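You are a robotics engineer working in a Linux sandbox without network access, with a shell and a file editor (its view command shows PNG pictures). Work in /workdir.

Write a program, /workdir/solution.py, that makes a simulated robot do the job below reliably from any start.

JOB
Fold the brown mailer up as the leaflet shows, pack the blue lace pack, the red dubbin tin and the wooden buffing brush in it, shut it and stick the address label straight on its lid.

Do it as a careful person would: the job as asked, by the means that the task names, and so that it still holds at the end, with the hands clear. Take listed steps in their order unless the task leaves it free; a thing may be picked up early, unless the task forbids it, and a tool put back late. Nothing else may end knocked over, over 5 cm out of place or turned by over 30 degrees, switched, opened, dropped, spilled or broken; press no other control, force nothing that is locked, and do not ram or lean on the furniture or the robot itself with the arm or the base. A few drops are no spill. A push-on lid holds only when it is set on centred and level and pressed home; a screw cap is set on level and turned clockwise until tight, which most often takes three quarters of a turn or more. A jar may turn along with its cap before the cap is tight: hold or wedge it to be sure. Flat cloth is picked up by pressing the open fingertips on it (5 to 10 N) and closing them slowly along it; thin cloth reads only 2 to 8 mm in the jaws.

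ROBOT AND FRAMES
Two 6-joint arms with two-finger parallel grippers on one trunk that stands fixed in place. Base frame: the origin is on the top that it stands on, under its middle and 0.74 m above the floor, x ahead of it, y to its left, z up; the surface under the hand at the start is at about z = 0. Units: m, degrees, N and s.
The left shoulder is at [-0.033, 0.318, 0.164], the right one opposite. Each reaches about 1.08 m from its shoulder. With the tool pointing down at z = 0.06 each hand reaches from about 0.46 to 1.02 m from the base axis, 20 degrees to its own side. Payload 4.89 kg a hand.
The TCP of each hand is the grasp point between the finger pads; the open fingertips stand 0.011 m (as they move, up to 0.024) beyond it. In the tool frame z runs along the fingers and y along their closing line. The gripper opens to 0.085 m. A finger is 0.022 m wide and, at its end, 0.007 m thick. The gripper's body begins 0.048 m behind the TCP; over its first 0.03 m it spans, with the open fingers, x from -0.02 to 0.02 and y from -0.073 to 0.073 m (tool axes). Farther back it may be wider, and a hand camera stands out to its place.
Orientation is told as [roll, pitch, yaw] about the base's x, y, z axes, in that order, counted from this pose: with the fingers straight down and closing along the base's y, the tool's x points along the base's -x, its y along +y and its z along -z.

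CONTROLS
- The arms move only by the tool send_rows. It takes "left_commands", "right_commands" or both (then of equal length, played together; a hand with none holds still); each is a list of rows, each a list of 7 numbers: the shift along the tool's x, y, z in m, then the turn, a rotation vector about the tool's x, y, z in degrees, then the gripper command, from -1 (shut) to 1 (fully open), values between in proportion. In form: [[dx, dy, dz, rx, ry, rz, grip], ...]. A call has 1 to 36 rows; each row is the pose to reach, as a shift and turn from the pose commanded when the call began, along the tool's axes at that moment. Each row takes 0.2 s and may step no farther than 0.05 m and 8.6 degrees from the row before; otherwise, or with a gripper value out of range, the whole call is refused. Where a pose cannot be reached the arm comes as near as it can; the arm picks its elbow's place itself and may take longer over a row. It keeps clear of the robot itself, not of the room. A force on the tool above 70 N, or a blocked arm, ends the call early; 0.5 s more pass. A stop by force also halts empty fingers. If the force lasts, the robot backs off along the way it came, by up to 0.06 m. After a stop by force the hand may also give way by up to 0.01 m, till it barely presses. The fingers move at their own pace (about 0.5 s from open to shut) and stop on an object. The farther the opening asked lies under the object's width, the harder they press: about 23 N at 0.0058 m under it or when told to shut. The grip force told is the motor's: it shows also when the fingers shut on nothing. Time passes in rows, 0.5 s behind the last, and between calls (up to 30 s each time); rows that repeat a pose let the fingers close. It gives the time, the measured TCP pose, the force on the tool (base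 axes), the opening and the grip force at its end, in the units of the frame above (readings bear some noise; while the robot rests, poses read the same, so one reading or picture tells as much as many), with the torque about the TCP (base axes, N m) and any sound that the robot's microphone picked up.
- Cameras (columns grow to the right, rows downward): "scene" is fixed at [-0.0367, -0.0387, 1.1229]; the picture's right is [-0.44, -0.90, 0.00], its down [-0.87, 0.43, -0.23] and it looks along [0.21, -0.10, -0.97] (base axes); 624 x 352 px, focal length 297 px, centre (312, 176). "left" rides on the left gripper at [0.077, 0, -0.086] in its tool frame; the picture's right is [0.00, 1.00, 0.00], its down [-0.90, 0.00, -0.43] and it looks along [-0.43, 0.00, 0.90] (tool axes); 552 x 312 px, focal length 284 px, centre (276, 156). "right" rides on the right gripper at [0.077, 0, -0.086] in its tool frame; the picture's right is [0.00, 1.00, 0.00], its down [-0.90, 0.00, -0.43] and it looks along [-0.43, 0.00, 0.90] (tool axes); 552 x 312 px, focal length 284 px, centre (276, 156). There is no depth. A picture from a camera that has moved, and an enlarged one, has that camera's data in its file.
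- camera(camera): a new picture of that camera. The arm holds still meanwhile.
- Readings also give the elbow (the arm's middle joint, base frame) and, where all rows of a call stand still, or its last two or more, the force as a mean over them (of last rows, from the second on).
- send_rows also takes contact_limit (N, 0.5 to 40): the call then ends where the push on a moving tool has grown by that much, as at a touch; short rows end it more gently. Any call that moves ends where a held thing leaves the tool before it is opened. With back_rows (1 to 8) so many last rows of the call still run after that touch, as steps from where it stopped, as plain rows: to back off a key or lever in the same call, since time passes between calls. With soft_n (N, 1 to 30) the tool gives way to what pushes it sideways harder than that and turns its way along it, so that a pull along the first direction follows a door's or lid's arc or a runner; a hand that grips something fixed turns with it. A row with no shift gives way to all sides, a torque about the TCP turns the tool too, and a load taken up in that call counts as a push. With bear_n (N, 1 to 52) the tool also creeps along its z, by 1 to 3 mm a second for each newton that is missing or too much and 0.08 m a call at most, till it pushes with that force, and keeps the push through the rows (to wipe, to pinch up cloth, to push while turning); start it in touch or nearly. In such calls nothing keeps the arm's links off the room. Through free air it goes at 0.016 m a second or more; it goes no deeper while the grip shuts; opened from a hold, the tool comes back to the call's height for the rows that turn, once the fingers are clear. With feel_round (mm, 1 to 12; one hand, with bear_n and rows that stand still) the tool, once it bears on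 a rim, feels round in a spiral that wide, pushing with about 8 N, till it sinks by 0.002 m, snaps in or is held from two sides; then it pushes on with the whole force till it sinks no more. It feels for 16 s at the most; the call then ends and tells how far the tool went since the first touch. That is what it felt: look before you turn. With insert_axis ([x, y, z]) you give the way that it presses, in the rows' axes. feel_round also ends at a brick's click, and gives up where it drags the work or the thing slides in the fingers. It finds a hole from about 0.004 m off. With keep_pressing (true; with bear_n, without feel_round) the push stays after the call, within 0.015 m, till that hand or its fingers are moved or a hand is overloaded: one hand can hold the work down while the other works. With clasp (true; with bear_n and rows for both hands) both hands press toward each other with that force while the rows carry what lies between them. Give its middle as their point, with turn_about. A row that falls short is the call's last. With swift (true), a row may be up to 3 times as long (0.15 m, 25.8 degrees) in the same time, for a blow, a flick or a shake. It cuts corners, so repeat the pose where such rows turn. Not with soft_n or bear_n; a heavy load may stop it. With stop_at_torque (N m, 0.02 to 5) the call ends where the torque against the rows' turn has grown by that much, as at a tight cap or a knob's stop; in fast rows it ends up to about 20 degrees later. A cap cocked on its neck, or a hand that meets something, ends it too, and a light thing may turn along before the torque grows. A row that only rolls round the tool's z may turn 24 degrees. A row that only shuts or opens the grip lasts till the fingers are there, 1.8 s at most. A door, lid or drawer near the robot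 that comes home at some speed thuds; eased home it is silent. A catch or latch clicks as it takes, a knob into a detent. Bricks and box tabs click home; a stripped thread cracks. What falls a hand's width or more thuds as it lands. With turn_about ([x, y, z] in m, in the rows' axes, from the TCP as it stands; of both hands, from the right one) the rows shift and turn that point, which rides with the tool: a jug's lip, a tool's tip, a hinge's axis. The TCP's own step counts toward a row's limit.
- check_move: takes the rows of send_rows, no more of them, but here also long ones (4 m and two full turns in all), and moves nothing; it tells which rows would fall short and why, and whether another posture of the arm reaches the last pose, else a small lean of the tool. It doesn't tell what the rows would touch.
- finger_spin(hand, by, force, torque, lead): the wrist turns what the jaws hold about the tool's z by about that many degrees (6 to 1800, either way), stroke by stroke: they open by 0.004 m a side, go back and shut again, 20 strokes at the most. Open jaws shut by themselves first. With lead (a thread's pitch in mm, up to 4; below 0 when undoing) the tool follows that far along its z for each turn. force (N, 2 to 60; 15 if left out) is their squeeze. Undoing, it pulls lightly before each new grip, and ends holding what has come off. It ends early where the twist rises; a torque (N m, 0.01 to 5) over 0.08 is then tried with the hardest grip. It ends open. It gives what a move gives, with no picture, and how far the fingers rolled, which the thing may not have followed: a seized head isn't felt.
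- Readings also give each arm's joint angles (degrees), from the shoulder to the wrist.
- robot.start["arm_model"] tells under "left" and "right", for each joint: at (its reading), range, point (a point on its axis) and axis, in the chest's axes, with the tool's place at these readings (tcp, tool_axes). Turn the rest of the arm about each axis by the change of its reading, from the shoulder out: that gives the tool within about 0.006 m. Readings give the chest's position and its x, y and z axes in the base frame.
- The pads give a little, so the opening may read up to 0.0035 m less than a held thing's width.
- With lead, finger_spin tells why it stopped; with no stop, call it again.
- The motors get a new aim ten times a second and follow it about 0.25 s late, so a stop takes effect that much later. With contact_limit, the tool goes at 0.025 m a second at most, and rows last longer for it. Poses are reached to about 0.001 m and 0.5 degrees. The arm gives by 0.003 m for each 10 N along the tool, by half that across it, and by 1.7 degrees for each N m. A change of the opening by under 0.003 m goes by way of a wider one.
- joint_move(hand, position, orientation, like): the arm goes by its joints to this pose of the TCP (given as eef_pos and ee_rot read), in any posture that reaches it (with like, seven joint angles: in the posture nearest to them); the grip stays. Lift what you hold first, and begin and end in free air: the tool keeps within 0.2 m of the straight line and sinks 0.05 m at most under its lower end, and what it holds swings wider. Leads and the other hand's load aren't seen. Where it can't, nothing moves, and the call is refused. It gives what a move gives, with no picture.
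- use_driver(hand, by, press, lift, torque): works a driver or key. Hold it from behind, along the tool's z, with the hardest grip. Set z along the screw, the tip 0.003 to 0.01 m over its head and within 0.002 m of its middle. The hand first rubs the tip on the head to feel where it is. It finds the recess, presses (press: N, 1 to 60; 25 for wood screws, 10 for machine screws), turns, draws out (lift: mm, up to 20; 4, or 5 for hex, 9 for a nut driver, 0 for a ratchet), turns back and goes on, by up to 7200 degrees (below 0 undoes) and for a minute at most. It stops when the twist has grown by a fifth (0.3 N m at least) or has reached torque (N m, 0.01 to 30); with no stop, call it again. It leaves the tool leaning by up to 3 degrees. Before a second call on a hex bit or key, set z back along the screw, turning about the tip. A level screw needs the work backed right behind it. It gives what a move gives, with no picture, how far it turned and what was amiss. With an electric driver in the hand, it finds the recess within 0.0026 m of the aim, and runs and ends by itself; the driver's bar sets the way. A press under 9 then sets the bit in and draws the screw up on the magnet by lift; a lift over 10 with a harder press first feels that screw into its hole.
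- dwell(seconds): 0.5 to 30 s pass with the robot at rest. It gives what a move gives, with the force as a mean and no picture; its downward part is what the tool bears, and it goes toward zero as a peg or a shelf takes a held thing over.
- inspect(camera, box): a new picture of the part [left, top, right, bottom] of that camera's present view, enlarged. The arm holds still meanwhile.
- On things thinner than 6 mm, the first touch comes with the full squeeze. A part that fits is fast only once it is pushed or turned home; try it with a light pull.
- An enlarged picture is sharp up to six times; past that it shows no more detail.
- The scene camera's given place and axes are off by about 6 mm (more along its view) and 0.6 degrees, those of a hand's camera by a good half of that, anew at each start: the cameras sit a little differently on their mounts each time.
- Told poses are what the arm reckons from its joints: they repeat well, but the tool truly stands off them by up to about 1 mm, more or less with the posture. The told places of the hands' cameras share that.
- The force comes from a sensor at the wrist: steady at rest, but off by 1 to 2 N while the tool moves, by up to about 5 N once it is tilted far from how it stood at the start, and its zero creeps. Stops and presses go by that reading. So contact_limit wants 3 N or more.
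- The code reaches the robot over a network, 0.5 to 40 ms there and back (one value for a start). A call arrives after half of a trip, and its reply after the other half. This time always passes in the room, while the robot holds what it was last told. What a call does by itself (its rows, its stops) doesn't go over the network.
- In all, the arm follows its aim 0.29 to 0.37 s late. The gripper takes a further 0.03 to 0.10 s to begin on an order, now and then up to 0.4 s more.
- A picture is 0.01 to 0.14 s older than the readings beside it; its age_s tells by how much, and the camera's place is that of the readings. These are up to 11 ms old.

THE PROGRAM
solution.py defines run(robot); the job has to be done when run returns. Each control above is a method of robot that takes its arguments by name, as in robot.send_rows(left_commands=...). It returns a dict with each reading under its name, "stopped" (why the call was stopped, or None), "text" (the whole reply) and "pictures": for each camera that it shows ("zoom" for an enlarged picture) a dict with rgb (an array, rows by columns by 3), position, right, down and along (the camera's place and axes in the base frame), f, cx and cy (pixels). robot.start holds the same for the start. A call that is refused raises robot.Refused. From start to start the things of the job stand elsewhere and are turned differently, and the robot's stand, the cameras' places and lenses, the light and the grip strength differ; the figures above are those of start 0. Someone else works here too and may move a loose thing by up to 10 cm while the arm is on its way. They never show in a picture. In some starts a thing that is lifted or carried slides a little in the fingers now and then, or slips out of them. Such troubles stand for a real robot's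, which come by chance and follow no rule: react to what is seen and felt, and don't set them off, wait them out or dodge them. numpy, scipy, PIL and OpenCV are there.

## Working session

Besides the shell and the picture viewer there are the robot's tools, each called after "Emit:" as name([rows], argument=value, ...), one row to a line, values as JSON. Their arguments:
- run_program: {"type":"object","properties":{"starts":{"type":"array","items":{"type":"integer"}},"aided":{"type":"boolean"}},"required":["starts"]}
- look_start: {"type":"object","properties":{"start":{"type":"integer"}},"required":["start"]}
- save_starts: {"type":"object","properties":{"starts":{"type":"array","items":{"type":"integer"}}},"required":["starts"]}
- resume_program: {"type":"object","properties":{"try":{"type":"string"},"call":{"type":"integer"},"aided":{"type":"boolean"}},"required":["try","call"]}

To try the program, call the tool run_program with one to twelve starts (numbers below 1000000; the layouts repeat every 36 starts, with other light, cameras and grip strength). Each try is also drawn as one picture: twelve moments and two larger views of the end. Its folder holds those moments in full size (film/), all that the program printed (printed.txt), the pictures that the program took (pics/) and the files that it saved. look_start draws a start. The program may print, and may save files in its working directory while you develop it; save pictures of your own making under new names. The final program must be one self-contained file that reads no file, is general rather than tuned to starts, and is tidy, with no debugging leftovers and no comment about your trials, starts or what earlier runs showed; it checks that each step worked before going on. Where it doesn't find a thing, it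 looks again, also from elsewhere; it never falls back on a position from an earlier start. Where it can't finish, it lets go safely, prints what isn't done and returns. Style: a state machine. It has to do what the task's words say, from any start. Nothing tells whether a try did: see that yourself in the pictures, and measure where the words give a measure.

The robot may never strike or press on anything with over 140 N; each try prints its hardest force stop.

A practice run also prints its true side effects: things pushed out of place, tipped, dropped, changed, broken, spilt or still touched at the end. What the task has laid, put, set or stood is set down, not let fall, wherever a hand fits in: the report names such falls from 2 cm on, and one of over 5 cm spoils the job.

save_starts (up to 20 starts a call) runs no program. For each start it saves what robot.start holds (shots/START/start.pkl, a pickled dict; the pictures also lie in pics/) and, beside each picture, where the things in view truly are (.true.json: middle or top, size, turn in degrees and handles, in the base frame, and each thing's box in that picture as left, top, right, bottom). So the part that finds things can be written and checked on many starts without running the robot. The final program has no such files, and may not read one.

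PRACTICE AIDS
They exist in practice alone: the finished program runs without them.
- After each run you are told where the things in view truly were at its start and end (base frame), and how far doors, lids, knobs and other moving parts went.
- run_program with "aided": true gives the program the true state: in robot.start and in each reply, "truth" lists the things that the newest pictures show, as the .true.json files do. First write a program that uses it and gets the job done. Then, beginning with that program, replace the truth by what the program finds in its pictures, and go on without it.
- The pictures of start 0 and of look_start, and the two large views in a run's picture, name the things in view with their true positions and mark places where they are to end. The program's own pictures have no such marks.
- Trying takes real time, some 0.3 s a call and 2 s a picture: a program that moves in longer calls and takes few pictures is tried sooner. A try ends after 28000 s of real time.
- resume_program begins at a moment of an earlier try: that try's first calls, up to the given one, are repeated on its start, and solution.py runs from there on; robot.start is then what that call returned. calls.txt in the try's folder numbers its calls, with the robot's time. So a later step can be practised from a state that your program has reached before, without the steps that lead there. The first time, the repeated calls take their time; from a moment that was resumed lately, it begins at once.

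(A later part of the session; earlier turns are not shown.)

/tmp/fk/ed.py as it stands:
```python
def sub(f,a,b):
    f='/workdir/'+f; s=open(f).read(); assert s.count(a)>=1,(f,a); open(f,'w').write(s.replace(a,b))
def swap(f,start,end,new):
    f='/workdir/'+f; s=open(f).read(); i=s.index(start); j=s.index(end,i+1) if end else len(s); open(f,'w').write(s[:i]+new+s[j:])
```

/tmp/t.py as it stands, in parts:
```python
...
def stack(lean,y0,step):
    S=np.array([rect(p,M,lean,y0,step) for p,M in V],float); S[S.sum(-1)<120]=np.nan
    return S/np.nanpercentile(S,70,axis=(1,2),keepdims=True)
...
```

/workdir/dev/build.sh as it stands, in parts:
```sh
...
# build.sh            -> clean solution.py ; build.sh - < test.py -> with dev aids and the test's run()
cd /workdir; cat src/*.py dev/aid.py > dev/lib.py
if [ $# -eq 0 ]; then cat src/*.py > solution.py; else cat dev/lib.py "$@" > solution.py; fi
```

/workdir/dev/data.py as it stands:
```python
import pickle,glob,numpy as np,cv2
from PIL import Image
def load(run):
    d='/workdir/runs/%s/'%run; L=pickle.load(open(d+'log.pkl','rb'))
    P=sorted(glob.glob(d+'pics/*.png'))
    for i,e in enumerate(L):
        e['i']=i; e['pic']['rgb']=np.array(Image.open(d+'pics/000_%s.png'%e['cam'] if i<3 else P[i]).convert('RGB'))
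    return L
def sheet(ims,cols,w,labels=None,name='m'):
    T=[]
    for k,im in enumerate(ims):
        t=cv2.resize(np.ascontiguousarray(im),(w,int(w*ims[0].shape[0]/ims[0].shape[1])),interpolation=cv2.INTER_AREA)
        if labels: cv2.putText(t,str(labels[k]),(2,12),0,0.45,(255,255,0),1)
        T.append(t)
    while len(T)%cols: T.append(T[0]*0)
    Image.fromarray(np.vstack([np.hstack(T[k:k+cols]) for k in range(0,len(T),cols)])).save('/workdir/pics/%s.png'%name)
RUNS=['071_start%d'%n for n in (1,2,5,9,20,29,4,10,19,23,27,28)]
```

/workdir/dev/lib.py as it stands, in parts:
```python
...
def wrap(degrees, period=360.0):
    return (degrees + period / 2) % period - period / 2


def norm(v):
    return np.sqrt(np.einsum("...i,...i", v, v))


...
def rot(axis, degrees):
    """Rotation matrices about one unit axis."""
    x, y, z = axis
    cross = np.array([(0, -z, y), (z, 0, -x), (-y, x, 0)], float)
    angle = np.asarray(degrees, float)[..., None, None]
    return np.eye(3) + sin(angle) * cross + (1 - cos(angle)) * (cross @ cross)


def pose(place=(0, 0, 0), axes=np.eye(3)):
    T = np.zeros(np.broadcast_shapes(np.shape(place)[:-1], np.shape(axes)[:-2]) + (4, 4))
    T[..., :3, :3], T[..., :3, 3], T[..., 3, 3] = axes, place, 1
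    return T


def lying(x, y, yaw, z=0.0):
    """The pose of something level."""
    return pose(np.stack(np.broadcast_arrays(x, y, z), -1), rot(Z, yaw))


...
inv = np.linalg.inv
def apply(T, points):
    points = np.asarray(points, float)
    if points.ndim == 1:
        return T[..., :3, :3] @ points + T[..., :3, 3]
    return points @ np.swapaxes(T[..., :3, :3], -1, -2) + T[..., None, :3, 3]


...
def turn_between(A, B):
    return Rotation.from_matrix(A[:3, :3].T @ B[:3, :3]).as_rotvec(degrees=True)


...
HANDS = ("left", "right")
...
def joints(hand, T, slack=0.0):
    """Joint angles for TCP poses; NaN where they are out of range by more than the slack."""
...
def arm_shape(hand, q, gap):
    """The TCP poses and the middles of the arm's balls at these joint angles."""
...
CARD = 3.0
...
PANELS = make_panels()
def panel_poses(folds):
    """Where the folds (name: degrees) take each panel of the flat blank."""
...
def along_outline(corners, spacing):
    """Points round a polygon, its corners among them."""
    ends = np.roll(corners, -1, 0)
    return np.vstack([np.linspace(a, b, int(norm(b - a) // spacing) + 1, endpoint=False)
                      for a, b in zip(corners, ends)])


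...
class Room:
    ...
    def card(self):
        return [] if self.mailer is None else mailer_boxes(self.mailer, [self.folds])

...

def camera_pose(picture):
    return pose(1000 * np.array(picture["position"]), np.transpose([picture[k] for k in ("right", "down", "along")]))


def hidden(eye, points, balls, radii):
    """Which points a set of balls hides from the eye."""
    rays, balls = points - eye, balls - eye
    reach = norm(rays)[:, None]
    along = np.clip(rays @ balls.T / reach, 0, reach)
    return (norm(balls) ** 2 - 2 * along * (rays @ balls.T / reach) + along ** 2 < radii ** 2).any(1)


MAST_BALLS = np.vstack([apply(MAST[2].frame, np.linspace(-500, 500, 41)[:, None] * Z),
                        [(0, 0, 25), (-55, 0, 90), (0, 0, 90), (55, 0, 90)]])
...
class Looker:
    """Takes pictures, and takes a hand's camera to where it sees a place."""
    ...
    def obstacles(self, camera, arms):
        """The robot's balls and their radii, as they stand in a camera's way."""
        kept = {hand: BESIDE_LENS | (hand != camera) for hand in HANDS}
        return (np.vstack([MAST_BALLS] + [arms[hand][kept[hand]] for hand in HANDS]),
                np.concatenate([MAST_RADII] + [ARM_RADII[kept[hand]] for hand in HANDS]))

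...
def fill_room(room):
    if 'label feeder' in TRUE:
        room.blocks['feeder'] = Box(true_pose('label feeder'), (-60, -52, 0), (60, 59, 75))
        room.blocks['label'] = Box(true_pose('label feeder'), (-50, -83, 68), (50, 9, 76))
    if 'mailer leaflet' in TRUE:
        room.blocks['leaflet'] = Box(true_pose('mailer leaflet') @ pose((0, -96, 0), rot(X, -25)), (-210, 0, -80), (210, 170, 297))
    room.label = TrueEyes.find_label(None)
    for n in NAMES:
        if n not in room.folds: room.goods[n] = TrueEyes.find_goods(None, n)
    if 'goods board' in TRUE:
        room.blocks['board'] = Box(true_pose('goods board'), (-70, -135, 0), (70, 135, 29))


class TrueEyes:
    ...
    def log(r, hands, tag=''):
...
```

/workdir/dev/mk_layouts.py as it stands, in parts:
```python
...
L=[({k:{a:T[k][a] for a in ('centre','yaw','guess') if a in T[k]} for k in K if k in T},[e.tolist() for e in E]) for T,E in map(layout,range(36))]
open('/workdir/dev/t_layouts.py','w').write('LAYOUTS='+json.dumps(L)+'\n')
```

View /workdir/pics/m.png

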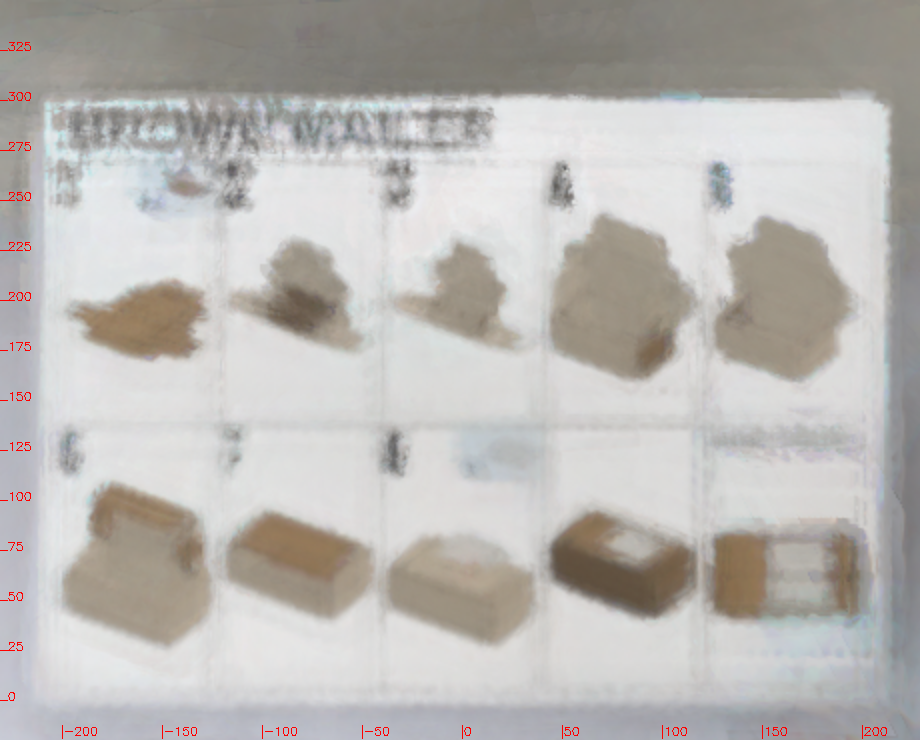

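```bash
cd /workdir; git init -q 2>/dev/null; mv src/f_eyes.py src/g_eyes.py; mv src/g_job.py src/h_job.py; cat > src/f_sight.py <<'E'


# --------------------------------------------------------------------------
# Finding things in pictures
# --------------------------------------------------------------------------

def camera_pose(picture):
    axes = np.transpose([picture[name] for name in ("right", "down", "along")])
    return pose(1000 * np.array(picture["position"]), Rotation.from_matrix(axes).as_matrix())


def hidden(eye, points, balls, radii):
    """Which points a set of balls hides from the eye."""
    rays, balls = np.float32(points - eye), np.float32(balls - eye)
    reach = norm(rays)[:, None]
    ahead = rays @ balls.T / reach
    along = np.clip(ahead, 0, reach)
    return (along * (along - 2 * ahead) < np.float32(radii ** 2 - norm(balls) ** 2)).any(1)


def ramp(value, none, full):
    return np.clip((value - none) / (full - none), 0, 1)


class Lens:
    """What is learnt of a camera: how it really sits on its mount, and the colour that it gives the grey table."""

    def __init__(self, name):
        self.name, self.offset, self.white = name, np.eye(4), np.array([3.0, 4.0])
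        self.spread = np.repeat((6.0, 0.6) if name == "scene" else (3.5, 0.35), 3)
        self.wobble = 12.0 if name == "scene" else 4.0  # how far off one picture's place may be


class View:
    """A picture, less the parts that the robot covers."""

    def __init__(self, lens, picture, balls, radii):
        self.lens, self.told = lens, camera_pose(picture)
        self.f, self.centre = picture["f"], np.array([picture["cx"], picture["cy"]]) - 0.5
        self.logs = 100 * np.log(cv2.GaussianBlur(np.float32(picture["rgb"]), (0, 0), 0.7) + 8)
        rows, columns = self.logs.shape[:2]
        v, u = np.mgrid[1.5:rows:4, 1.5:columns:4]
        rays = np.stack([u - self.centre[0], v - self.centre[1], 0 * u + self.f], -1).reshape(-1, 3)
        covered = hidden(np.zeros(3), 3000 / self.f * rays, apply(inv(self.told), balls), radii + 4).reshape(u.shape)
        self.open = np.float32(cv2.resize(np.float32(covered), (columns, rows)) == 0)

    def eye(self):
        return self.told @ self.lens.offset

    def pixels(self, points):
        """Where points show in the picture, and where they are in the camera's frame."""
        local = apply(inv(self.eye()), points)
        return self.centre + self.f * local[..., :2] / np.maximum(local[..., 2:], 10), local

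    def sees(self, points):
        pixels, local = self.pixels(points)
        return (sample(self.open, pixels[None])[0] == 1) & (local[:, 2] > 30)

    def silhouette(self, faces):
        mask = np.zeros(self.open.shape, np.uint8)
        for face in faces:
            pixels, local = self.pixels(face)
            if (local[:, 2] > 10).sum() > 2:
                cv2.fillPoly(mask, [np.int32(16 * pixels[local[:, 2] > 10])], 1, shift=4)
        return np.float32(mask)

    def tints(self):
        """Redness and yellowness against the table's grey, and the warmth of both, which is 30 for the card."""
        red = self.logs[..., 0] - self.logs[..., 1] - np.float32(self.white()[0])
        yellow = self.logs[..., 1] - self.logs[..., 2] - np.float32(self.white()[1])
        return red, yellow, 0.47 * red + 0.88 * yellow

    def white(self):
        return self.lens.white

    def shade(self):
        """How much darker than the light parts of the picture each pixel is."""
        return np.percentile(self.logs[::4, ::4, 2], 80) - self.logs[..., 2]

    def colour(self, name):
        """How much each pixel looks like this colour, from 0 to 1."""
        red, _, warmth = self.tints()
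        if name == "brown":
            return ramp(warmth, 3, 26) * ramp(self.logs[..., 2], 548, 535)
        if name == "orange":
            return ramp(red, 15, 25) * ramp(red, 50, 38)
        if name == "red":
            return ramp(red, 25, 60)
        if name == "blue":
            return ramp(warmth, -3, -40)
        if name == "dark":
            return ramp(self.shade(), 20, 60)
        return ramp(self.shade(), 85, 5)

    def flattened(self, image, corner, step, size):
        """An image of this view, laid on a level grid (rows along x) that begins at a corner."""
        inward = inv(self.eye())
        plane = np.column_stack([step * inward[:3, 1], step * inward[:3, 0], apply(inward, corner)])
        to_pixels = np.array([(self.f, 0, self.centre[0]), (0, self.f, self.centre[1]), Z]) @ plane
        flat = cv2.warpPerspective(image, to_pixels, tuple(size[::-1]), flags=cv2.INTER_LINEAR | cv2.WARP_INVERSE_MAP)
        flat[np.add.outer(plane[2, 1] * np.arange(size[0]), plane[2, 0] * np.arange(size[1])) + plane[2, 2] < 30] = 0
        return flat


def sample(image, pixels):
    return cv2.remap(image, np.float32(pixels), None, cv2.INTER_LINEAR)


def slab(outline, low, high):
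    """The faces of an upright prism."""
    under, over = (np.array([(x, y, z) for x, y, *_ in outline], float) for z in (low, high))
    return [over, under] + [np.array([under[k - 1], under[k], over[k], over[k - 1]]) for k in range(len(outline))]


def oblong(width, length):
    return [(x * width / 2, y * length / 2) for x, y in ((1, -1), (1, 1), (-1, 1), (-1, -1))]


def dots(xs, ys, z):
    return np.array([(x, y, z) for x in xs for y in ys], float)


class Figure:
    """The look of a rigid thing: faces whose outline parts its colour from the rest, and marks
    where that colour is and where it isn't. Its state is its spot."""

    def __init__(self, colour, faces, marks, blanks=(), period=360.0):
        self.colour, self.period = colour, period
        self.outlines = [along_outline(face, 6) for face in faces]
        self.marks, self.blanks = marks, np.reshape(blanks, (-1, 3))

    def faces(self, state):
        frame = lying(*state)
        return [apply(frame, outline) for outline in self.outlines]


class MailerFigure(Figure):
    """The mailer, folded so far. Its state is its spot and the angles of the creases that can still give."""

    def __init__(self, folds, loose=()):
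        self.folds, self.loose = folds, list(loose)
        marks = [apply(T, 0.85 * along_outline(PANELS[name][2], 45) + 0.15 * PANELS[name][2].mean(0))
                 for name, T in panel_poses(folds).items()]
        super().__init__("brown", [outline for _, _, outline in PANELS.values()], np.vstack(marks))
        self.skins = [(1,) if T[2, 2] == 1 else (1, -1) for T in panel_poses(folds).values()]

    def faces(self, state):
        frame, poses = lying(*state[:3]), panel_poses({**self.folds, **dict(zip(self.loose, state[3:]))})
        return [apply(frame @ T, outline + skin * CARD / 2 * Z)
                for T, outline, skins in zip(poses.values(), self.outlines, self.skins) for skin in skins]


def locate(figure, views, low, high, yaws=None, step=5.0):
    """The spot between two corners at which a figure's marks agree best with the views, and how well (up to 1)."""
    points = np.vstack([figure.marks, figure.blanks])
    weights = np.concatenate([np.full(len(each), s / max(len(each), 1)) for each, s in ((figure.marks, 1), (figure.blanks, -1))])
    reach = int(norm(points[:, :2]).max() / step) + 1
    cells = np.int32((np.subtract(high, low)) / step) + 1
    levels, level_of = np.unique(np.round(points[:, 2] / 6) * 6, return_inverse=True)
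    votes = [np.dstack([(2 * view.colour(figure.colour) - 1) * view.open, view.open]) for view in views]
    maps = []
    for z in levels:
        total = sum(view.flattened(vote, (*(np.array(low) - reach * step), z), step, cells + 2 * reach)
                    for view, vote in zip(views, votes))
        maps.append(cv2.blur(total[..., 0] / (total[..., 1] + 0.1), (2, 2)))
    best = -np.inf, None
    for yaw in np.arange(*(yaws or (0, figure.period)), min(150 / reach, 8)):
        places = np.int32(np.round((points @ rot(Z, yaw).T)[:, :2] / step + 0.5)) + reach
        places = np.minimum(places, 2 * reach)
        score = np.zeros(cells, np.float32)
        for (i, j), level, weight in zip(places, level_of, weights):
            cv2.scaleAdd(maps[level][i:i + cells[0], j:j + cells[1]], weight, score, score)
        if score.max() > best[0]:
            best = score.max(), np.append(low + step * np.array(np.unravel_index(score.argmax(), cells)), yaw)
    return best[1], best[0] / np.abs(weights).sum()


TAPS = np.arange(-14, 15)


def find_edges(view, image, faces, reach):
    """Looks across a figure's outline for the edge of its colour, up to `reach` away. Returns the outline's points
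    in view (their numbers, places in the camera's frame, normals) and the edge's offsets in pixels, or NaN."""
    pixels, local = view.pixels(np.vstack(faces))
    ahead = view.pixels(np.vstack([np.roll(face, -1, 0) for face in faces]))[0] - pixels
    behind = pixels - view.pixels(np.vstack([np.roll(face, 1, 0) for face in faces]))[0]
    normals = ahead[:, ::-1] * (1, -1) / (norm(ahead)[:, None] + 1e-9)
    sides = sample(view.silhouette(faces), pixels[:, None] + normals[:, None] * np.array([-3, -1.6, 1.6, 3])[:, None])
    outward = np.round(sides) @ (1, 1, -1, -1) / 2
    straight = (ahead * behind).sum(1) > 0.8 * norm(ahead) * norm(behind)
    rows = np.flatnonzero((np.abs(outward) == 1) & straight & (local[:, 2] > 30) & (norm(ahead) > 0.7))
    normals, stride = normals[rows] * outward[rows, None], np.maximum(reach * view.f / local[rows, 2] / 10, 0.6)
    if not len(rows):
        return rows, local[rows], normals, stride
    across = pixels[rows, None] + (stride[:, None] * normals)[:, None] * TAPS[:, None]
    profile, seen = sample(image, across), sample(view.open, across) == 1
    contrast = ndimage.correlate1d(profile, np.array([1, 1, 1, 1, 0, -1, -1, -1, -1]) / 4, mode="nearest")
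    contrast *= ndimage.minimum_filter1d(seen, 7, mode="constant")
    peak = (contrast - 0.012 * np.abs(TAPS)).argmax(1)
    slope = np.maximum(-np.diff(profile), 0) ** 2 * (np.abs(TAPS[1:] - 0.5 - TAPS[peak, None]) < 3)
    offsets = stride * (slope @ (TAPS[1:] - 0.5)) / (slope.sum(1) + 1e-9)
    offsets[contrast[np.arange(len(rows)), peak] < 0.33] = np.nan
    kept = seen[:, np.abs(TAPS) <= 4].all(1)
    return rows[kept], local[rows[kept]], normals[kept], offsets[kept]


class Fit:
    """A figure's state, fitted to the edges in some views from a guess that is good to about `spread`.
    `error` is what remains of that, and `shares` tells for each view how much of the outline was found in place."""

    def __init__(self, figure, views, guess, spread, reaches=(16, 10, 6, 4, 3), lenses=()):
        self.state, size = np.array(guess, float), len(guess)
        spreads = np.concatenate([spread, *(lens.spread for lens in lenses), *([view.lens.wobble] * 3 for view in views)])
        images, gone = [view.colour(figure.colour) for view in views], np.zeros(len(spreads))
        for reach in reaches:
            faces = figure.faces(self.state)
            motions = np.stack([np.vstack(figure.faces(self.state + nudge)) - np.vstack(faces)
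                                for nudge in 0.01 * np.eye(size)], -1) / 0.01
            parts = []
            for k, (view, image) in enumerate(zip(views, images)):
                rows, local, normals, offsets = find_edges(view, image, faces, reach)
                across = np.column_stack([normals, -(normals * local[:, :2]).sum(1) / local[:, 2]])
                slopes = np.zeros((len(rows), len(spreads)))
                slopes[:, :size] = np.einsum("ni,nij->nj", across @ view.eye()[:3, :3].T, motions[rows])
                if view.lens in lenses:
                    first = size + 6 * lenses.index(view.lens)
                    slopes[:, first:first + 6] = -np.hstack([across, np.radians(np.cross(local, across))])
                first = size + 6 * len(lenses) + 3 * k
                slopes[:, first:first + 3] = -across
                pixel = local[:, 2] / view.f
                parts.append((slopes, offsets * pixel, np.hypot(0.7, 0.5 * pixel), np.full(len(rows), k)))
            slopes, offsets, noise, view_of = map(np.concatenate, zip(*parts))
            found, offsets = np.isfinite(offsets), np.nan_to_num(offsets)
            misses = offsets
            for tolerance in np.geomspace(reach, 0.3, 7):
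                weights = found / (1 + (misses / (noise + tolerance)) ** 2) ** 2 / (2.5 * noise) ** 2
                firmness = (slopes.T * weights) @ slopes + np.diag(spreads ** -2.0)
                change = np.linalg.solve(firmness, slopes.T @ (weights * offsets) - gone / spreads ** 2)
                misses = offsets - slopes @ change
            gone[:size + 6 * len(lenses)] += change[:size + 6 * len(lenses)]
            self.state += change[:size]
            for lens, shift in zip(lenses, change[size:size + 6 * len(lenses)].reshape(-1, 6)):
                lens.offset = lens.offset @ pose(shift[:3], Rotation.from_rotvec(shift[3:], degrees=True).as_matrix())
        good = found & (np.abs(misses) < 2.5 * noise)
        self.error = np.sqrt(np.diag(inv(firmness)))[:size]
        self.counts = np.bincount(view_of, minlength=len(views))
        self.shares = np.bincount(view_of, good, len(views)) / np.maximum(self.counts, 1)
        self.share = good.sum() / max(len(good), 12)
E
python - <<'E'
import sys; sys.path.insert(0,'/workdir/dev')
from ed import *
swap('src/g_eyes.py','def camera_pose','MAST_BALLS =','')
sub('dev/aid.py','rot(X, -25)), (-210, 0, -80), (210, 170, 297))','rot(X, -29)), (-210, 0, -80), (210, 170, 305))')
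E
dev/build.sh; cd dev; cat > vt.py <<'E'
from lib import *
from data import *
def setup(run):
    L=load(run); lens={c:Lens(c) for c in ('scene','left','right')}
    for e in L:
        arms={h:arm_shape(h,joints(h,e['at'][h],30),min(e['gap'][h],85))[1] for h in HANDS}
        e['v']=View(lens[e['cam']],e['pic'],*Looker.obstacles(None,e['cam'],arms))
    return L,lens
def ts(e,name='brown mailer'):
    t=e['true'][name]; return np.array([t['centre'][0]*1000,t['centre'][1]*1000,t['yaw']])
def whites(L,lens):
    for c,l in lens.items():
        S=[]
        for e in L:
            if e['cam']==c and e['tag'] in('start','survey','calib'):
                P=dots(range(-60,340,12),range(-460,461,12),0); P=P[e['v'].sees(P)]
                if len(P): S.append(sample(e['v'].logs,e['v'].pixels(P)[0][None])[0])
        S=np.vstack(S); S=S[(S.max(1)<553)&(S[:,1]>np.median(S[:,1]))]; l.white=np.median(-np.diff(S),0)
def overlay(e,fig,state,reach=3):
    im=cv2.resize(e['pic']['rgb'],None,fx=2,fy=2); v=e['v']; faces=fig.faces(state)
    im[cv2.resize(v.open,None,fx=2,fy=2)<1]//=2
    rows,local,n,o=find_edges(v,v.colour(fig.colour),faces,reach); px=v.pixels(np.vstack(faces)[rows])[0] if len(rows) else []
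    for p,nn,oo in zip(px,n,o):
        a=tuple(np.int32(2*p+1).tolist())
        if np.isnan(oo): cv2.circle(im,a,2,(255,0,0),-1)
        else: cv2.circle(im,a,2,(0,200,0),-1); cv2.line(im,a,tuple(np.int32(2*(p+nn*oo)+1).tolist()),(0,0,255),2)
    return im
if __name__=='__main__':
  for r in RUNS:
    t=time.time(); L,lens=setup(r); whites(L,lens); t1=time.time()
    S=[e for e in L if e['tag'] in('start','survey','calib')]; V=[e['v'] for e in S]; fig=MailerFigure({})
    spot,sc=locate(fig,[e['v'] for e in S if e['tag']!='calib'],(-300,-700),(600,700),step=10); t2=time.time()
    f0=Fit(fig,V,spot,(15,15,5)); f=Fit(fig,V,f0.state,(15,15,5),(25,16,10),lenses=list(lens.values()))
    for l in lens.values(): l.wobble=0.7
    f=Fit(fig,V,f.state,(15,15,5),(8,6,4,3),lenses=list(lens.values()))
    print(r,'loc',wrap(spot-ts(L[0])),'%.2f'%sc,'fit',wrap(f0.state-ts(L[0])),'cal',wrap(f.state-ts(L[0])),f.error,'%.2f'%f.share,(f.shares*100)[f.counts>10].astype(int),'t %.1f %.1f %.1f'%(t1-t,t2-t1,time.time()-t2))
    print('   ',*[(l.white,l.offset[:3,3],turn_between(np.eye(4),l.offset)) for l in lens.values()])
E
python vt.py | sed 's/array//g'; cat /tmp/survey.txt | tail -n +3
```

```text
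071_start1 loc [ -6.  104.  142.8] 0.00 fit [-27.3  97.3 143.1] cal [-27.1  94.8 143.6] [2.1 3.3 0.6] 0.05 [5 1 7 8] t 1.1 0.2 1.1
    (([-1.8, -2.8], dtype=float32), ([0., 0., 0.]), ([0., 0., 0.])) (([13.3, 22.8], dtype=float32), ([0., 0., 0.]), ([0., 0., 0.])) (([ 1.5, -0.1], dtype=float32), ([-0.9, -0.2, -0.5]), ([ 0. , -0.1,  0. ]))
071_start2 loc [-22. 147. 151.] 0.08 fit [-25.4 143.3 149.6] cal [-61.4 148.8 149. ] [1.5 3.8 0.7] 0.06 [6 9 0 4 8 0 5] t 1.1 0.2 0.9
    (([3.3, 2.4], dtype=float32), ([-1.2, -2. ,  0.6]), ([ 0.5, -0.2,  0.2])) (([15.6, 25.7], dtype=float32), ([0., 0., 0.]), ([0., 0., 0.])) (([-1.4, -1.8], dtype=float32), ([-3.1,  0.7, -1.3]), ([-0. , -0.3, -0.1]))
071_start5 loc [-5.  11.   1.7] 0.60 fit [-0.9  2.  -0.4] cal [-0.9  1.1 -0.2] [0.2 0.3 0.1] 0.95 [ 98  48  92  93  93 100  93  78  97  98  98  92  94 100  95] t 1.2 0.1 1.4
    (([ 2.1, -1.9], dtype=float32), ([  3.4,   3.2, -11.8]), ([-0.8, -0.2,  0.2])) (([ 1.3, -2.6], dtype=float32), ([-1.7,  3.4, -2.3]), ([ 0. , -0. , -0.1])) (([ 0.5, -1.5], dtype=float32), ([ 2.3, -3. ,  3.1]), ([-0.1,  0.2, -0.2]))
071_start9 loc [-8.   1.  -3.5] 0.57 fit [-0.2  1.6 -0.2] cal [ 0.3  0.9 -0.1] [0.3 0.3 0.1] 0.95 [ 97  93  90 100  98  91  91 100  98  92  98  96  92  95  94] t 4.4 0.2 1.9
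    (([2.6, 3.3], dtype=float32), ([-4.4, -7.6,  6. ]), ([0.4, 0.3, 0.5])) (([0.7, 2.6], dtype=float32), ([ 0.7, -0.9, -6.7]), ([ 0.4,  0.3, -0.3])) (([1.7, 1.2], dtype=float32), ([-2.1,  0.8, -3.2]), ([ 0.1,  0.1, -0. ]))
071_start20 loc [ 1. -5. -1.] 0.67 fit [ 0.4  0.  -0.5] cal [ 0.1  1.5 -0.4] [0.3 0.3 0.1] 0.89 [ 87   0  92  93  93  90  80 100 100  90  80  98  97  88  66  91] t 0.9 0.2 5.0
    (([3.2, 5.4], dtype=float32), ([ 2.1, -3.4,  1.2]), ([ 0.3,  0.3, -0.2])) (([4.2, 6. ], dtype=float32), ([ 2.1, -4.6, -0. ]), ([-0.2,  0. ,  0. ])) (([5.6, 7.1], dtype=float32), ([-0.2, -1.4,  4.4]), ([-0. ,  0.3, -0.1]))
071_start29 loc [ -28.   -10.  -167.5] 0.02 fit [ -32.   -15.2 -169.3] cal [ -55.2  -25.7 -169.9] [2.1 2.3 0.5] 0.10 [13  5  0 20  5  9 14] t 0.8 0.1 1.4
    (([3.4, 0.3], dtype=float32), ([-5. , -0.1, -0.5]), ([-0. , -0.9,  0.4])) (([18.3, 24.8], dtype=float32), ([0., 0., 0.]), ([0., 0., 0.])) (([4.2, 1.3], dtype=float32), ([ 0. ,  1.5, -2.3]), ([-0.1,  0.1, -0.2]))
10: r@77,-210,-102 l_44,-218,-103 l@42,-179,-73 FRr582 r>322,-139,95 LIr205 BAr150 FAIL there is no room for the hands plan/plan_step sim 155 cpu 71
6: l@157,-264,121 r@177,-304,111 l_229,-310,110 l@302,-341,80 l_284,-226,86 FRr101 r>344,-206,86 LIr189 r_364,-186,86 BAr192 FAIL there is no room for the hands plan/plan_step sim 170 cpu 79Traceback (most recent call last):
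  File "/workdir/dev/vt.py", line 30, in <module>
    t=time.time(); L,lens=setup(r); whites(L,lens); t1=time.time()
                                    ~~~~~~^^^^^^^^
  File "/workdir/dev/vt.py", line 18, in whites
    S=np.vstack(S); S=S[(S.max(1)<553)&(S[:,1]>np.median(S[:,1]))]; l.white=np.median(-np.diff(S),0)
    return _nx.concatenate(arrs, 0, dtype=dtype, casting=casting)
           ~~~~~~~~~~~~~~~^^^^^^^^^^^^^^^^^^^^^^^^^^^^^^^^^^^^^^^
ValueError: need at least one array to concatenate
```

```bash
cd /workdir && ls src dev && wc -l src/*.py && cat /tmp/survey.txt | tail -60; ps aux | grep fake.py | head
```

```text
dev:
aid.py
build.sh
cal.py
cal2.py
col.py
d1.py
d2.py
d3.py
d4.py
data.py
diag.py
drags.py
ed.py
exp.py
fail.py
fake.py
kin.py
layouts.py
lib.py
maps.py
mk.sh
mk_layouts.py
mont.py
ortho.py
probe.pkl
probe2.pkl
t1.py
t_full.py
t_head.py
t_label.py
t_layouts.py
t_push.py
t_rec.py
vt.py
why_route.py

src:
a_geom.py
b_mailer.py
c_strokes.py
d_plan.py
e_rig.py
f_sight.py
g_eyes.py
h_job.py
  226 src/a_geom.py
  116 src/b_mailer.py
  404 src/c_strokes.py
  468 src/d_plan.py
  172 src/e_rig.py
  248 src/f_sight.py
   52 src/g_eyes.py
  274 src/h_job.py
 1960 total
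19: l_74,-269,-111 l@48,-274,-101 l@45,-236,-71 l_22,-168,-66 FRr331 r>282,-208,78 LIr284 r_282,-168,78 r>302,-88,90 BAr70 l>402,312,-90 SIl245 r>382,192,78 SIl645 r>342,252,-90 SIr245 r>342,252,-66 PAr96 PAr0 PAr0 r>282,12,-90 WIl0 WIr20 r>342,72,-150 SHl0 LAl251 SMl0 sim 613 cpu 95
23: l@68,-207,-77 l@49,-212,-77 l_39,-170,-74 FRr577 r>319,-130,94 LIr275 r>299,-90,82 BAr50 r>399,350,82 SIl645 r>459,470,46 r_459,490,46 l>399,350,-86 SIl245 r>359,350,-86 SIr247 r>379,310,-74 PAr0 PAr59 PAr0 WIl0 r>339,110,58 WIl0 SHr0 l@322,121,58 LAl162 SMl1 sim 597 cpu 84
10: r@77,-210,-102 l_44,-218,-103 l@42,-179,-73 FRr582 r>322,-139,95 LIr205 BAr150 FAIL there is no room for the hands plan/plan_step sim 155 cpu 71
6: l@157,-264,121 r@177,-304,111 l_229,-310,110 l@302,-341,80 l_284,-226,86 FRr101 r>344,-206,86 LIr189 r_364,-186,86 BAr192 FAIL there is no room for the hands plan/plan_step sim 170 cpu 79
agent     9580  0.0  0.0   4320  2668 ?        S    23:57   0:00 grep fake.py
```

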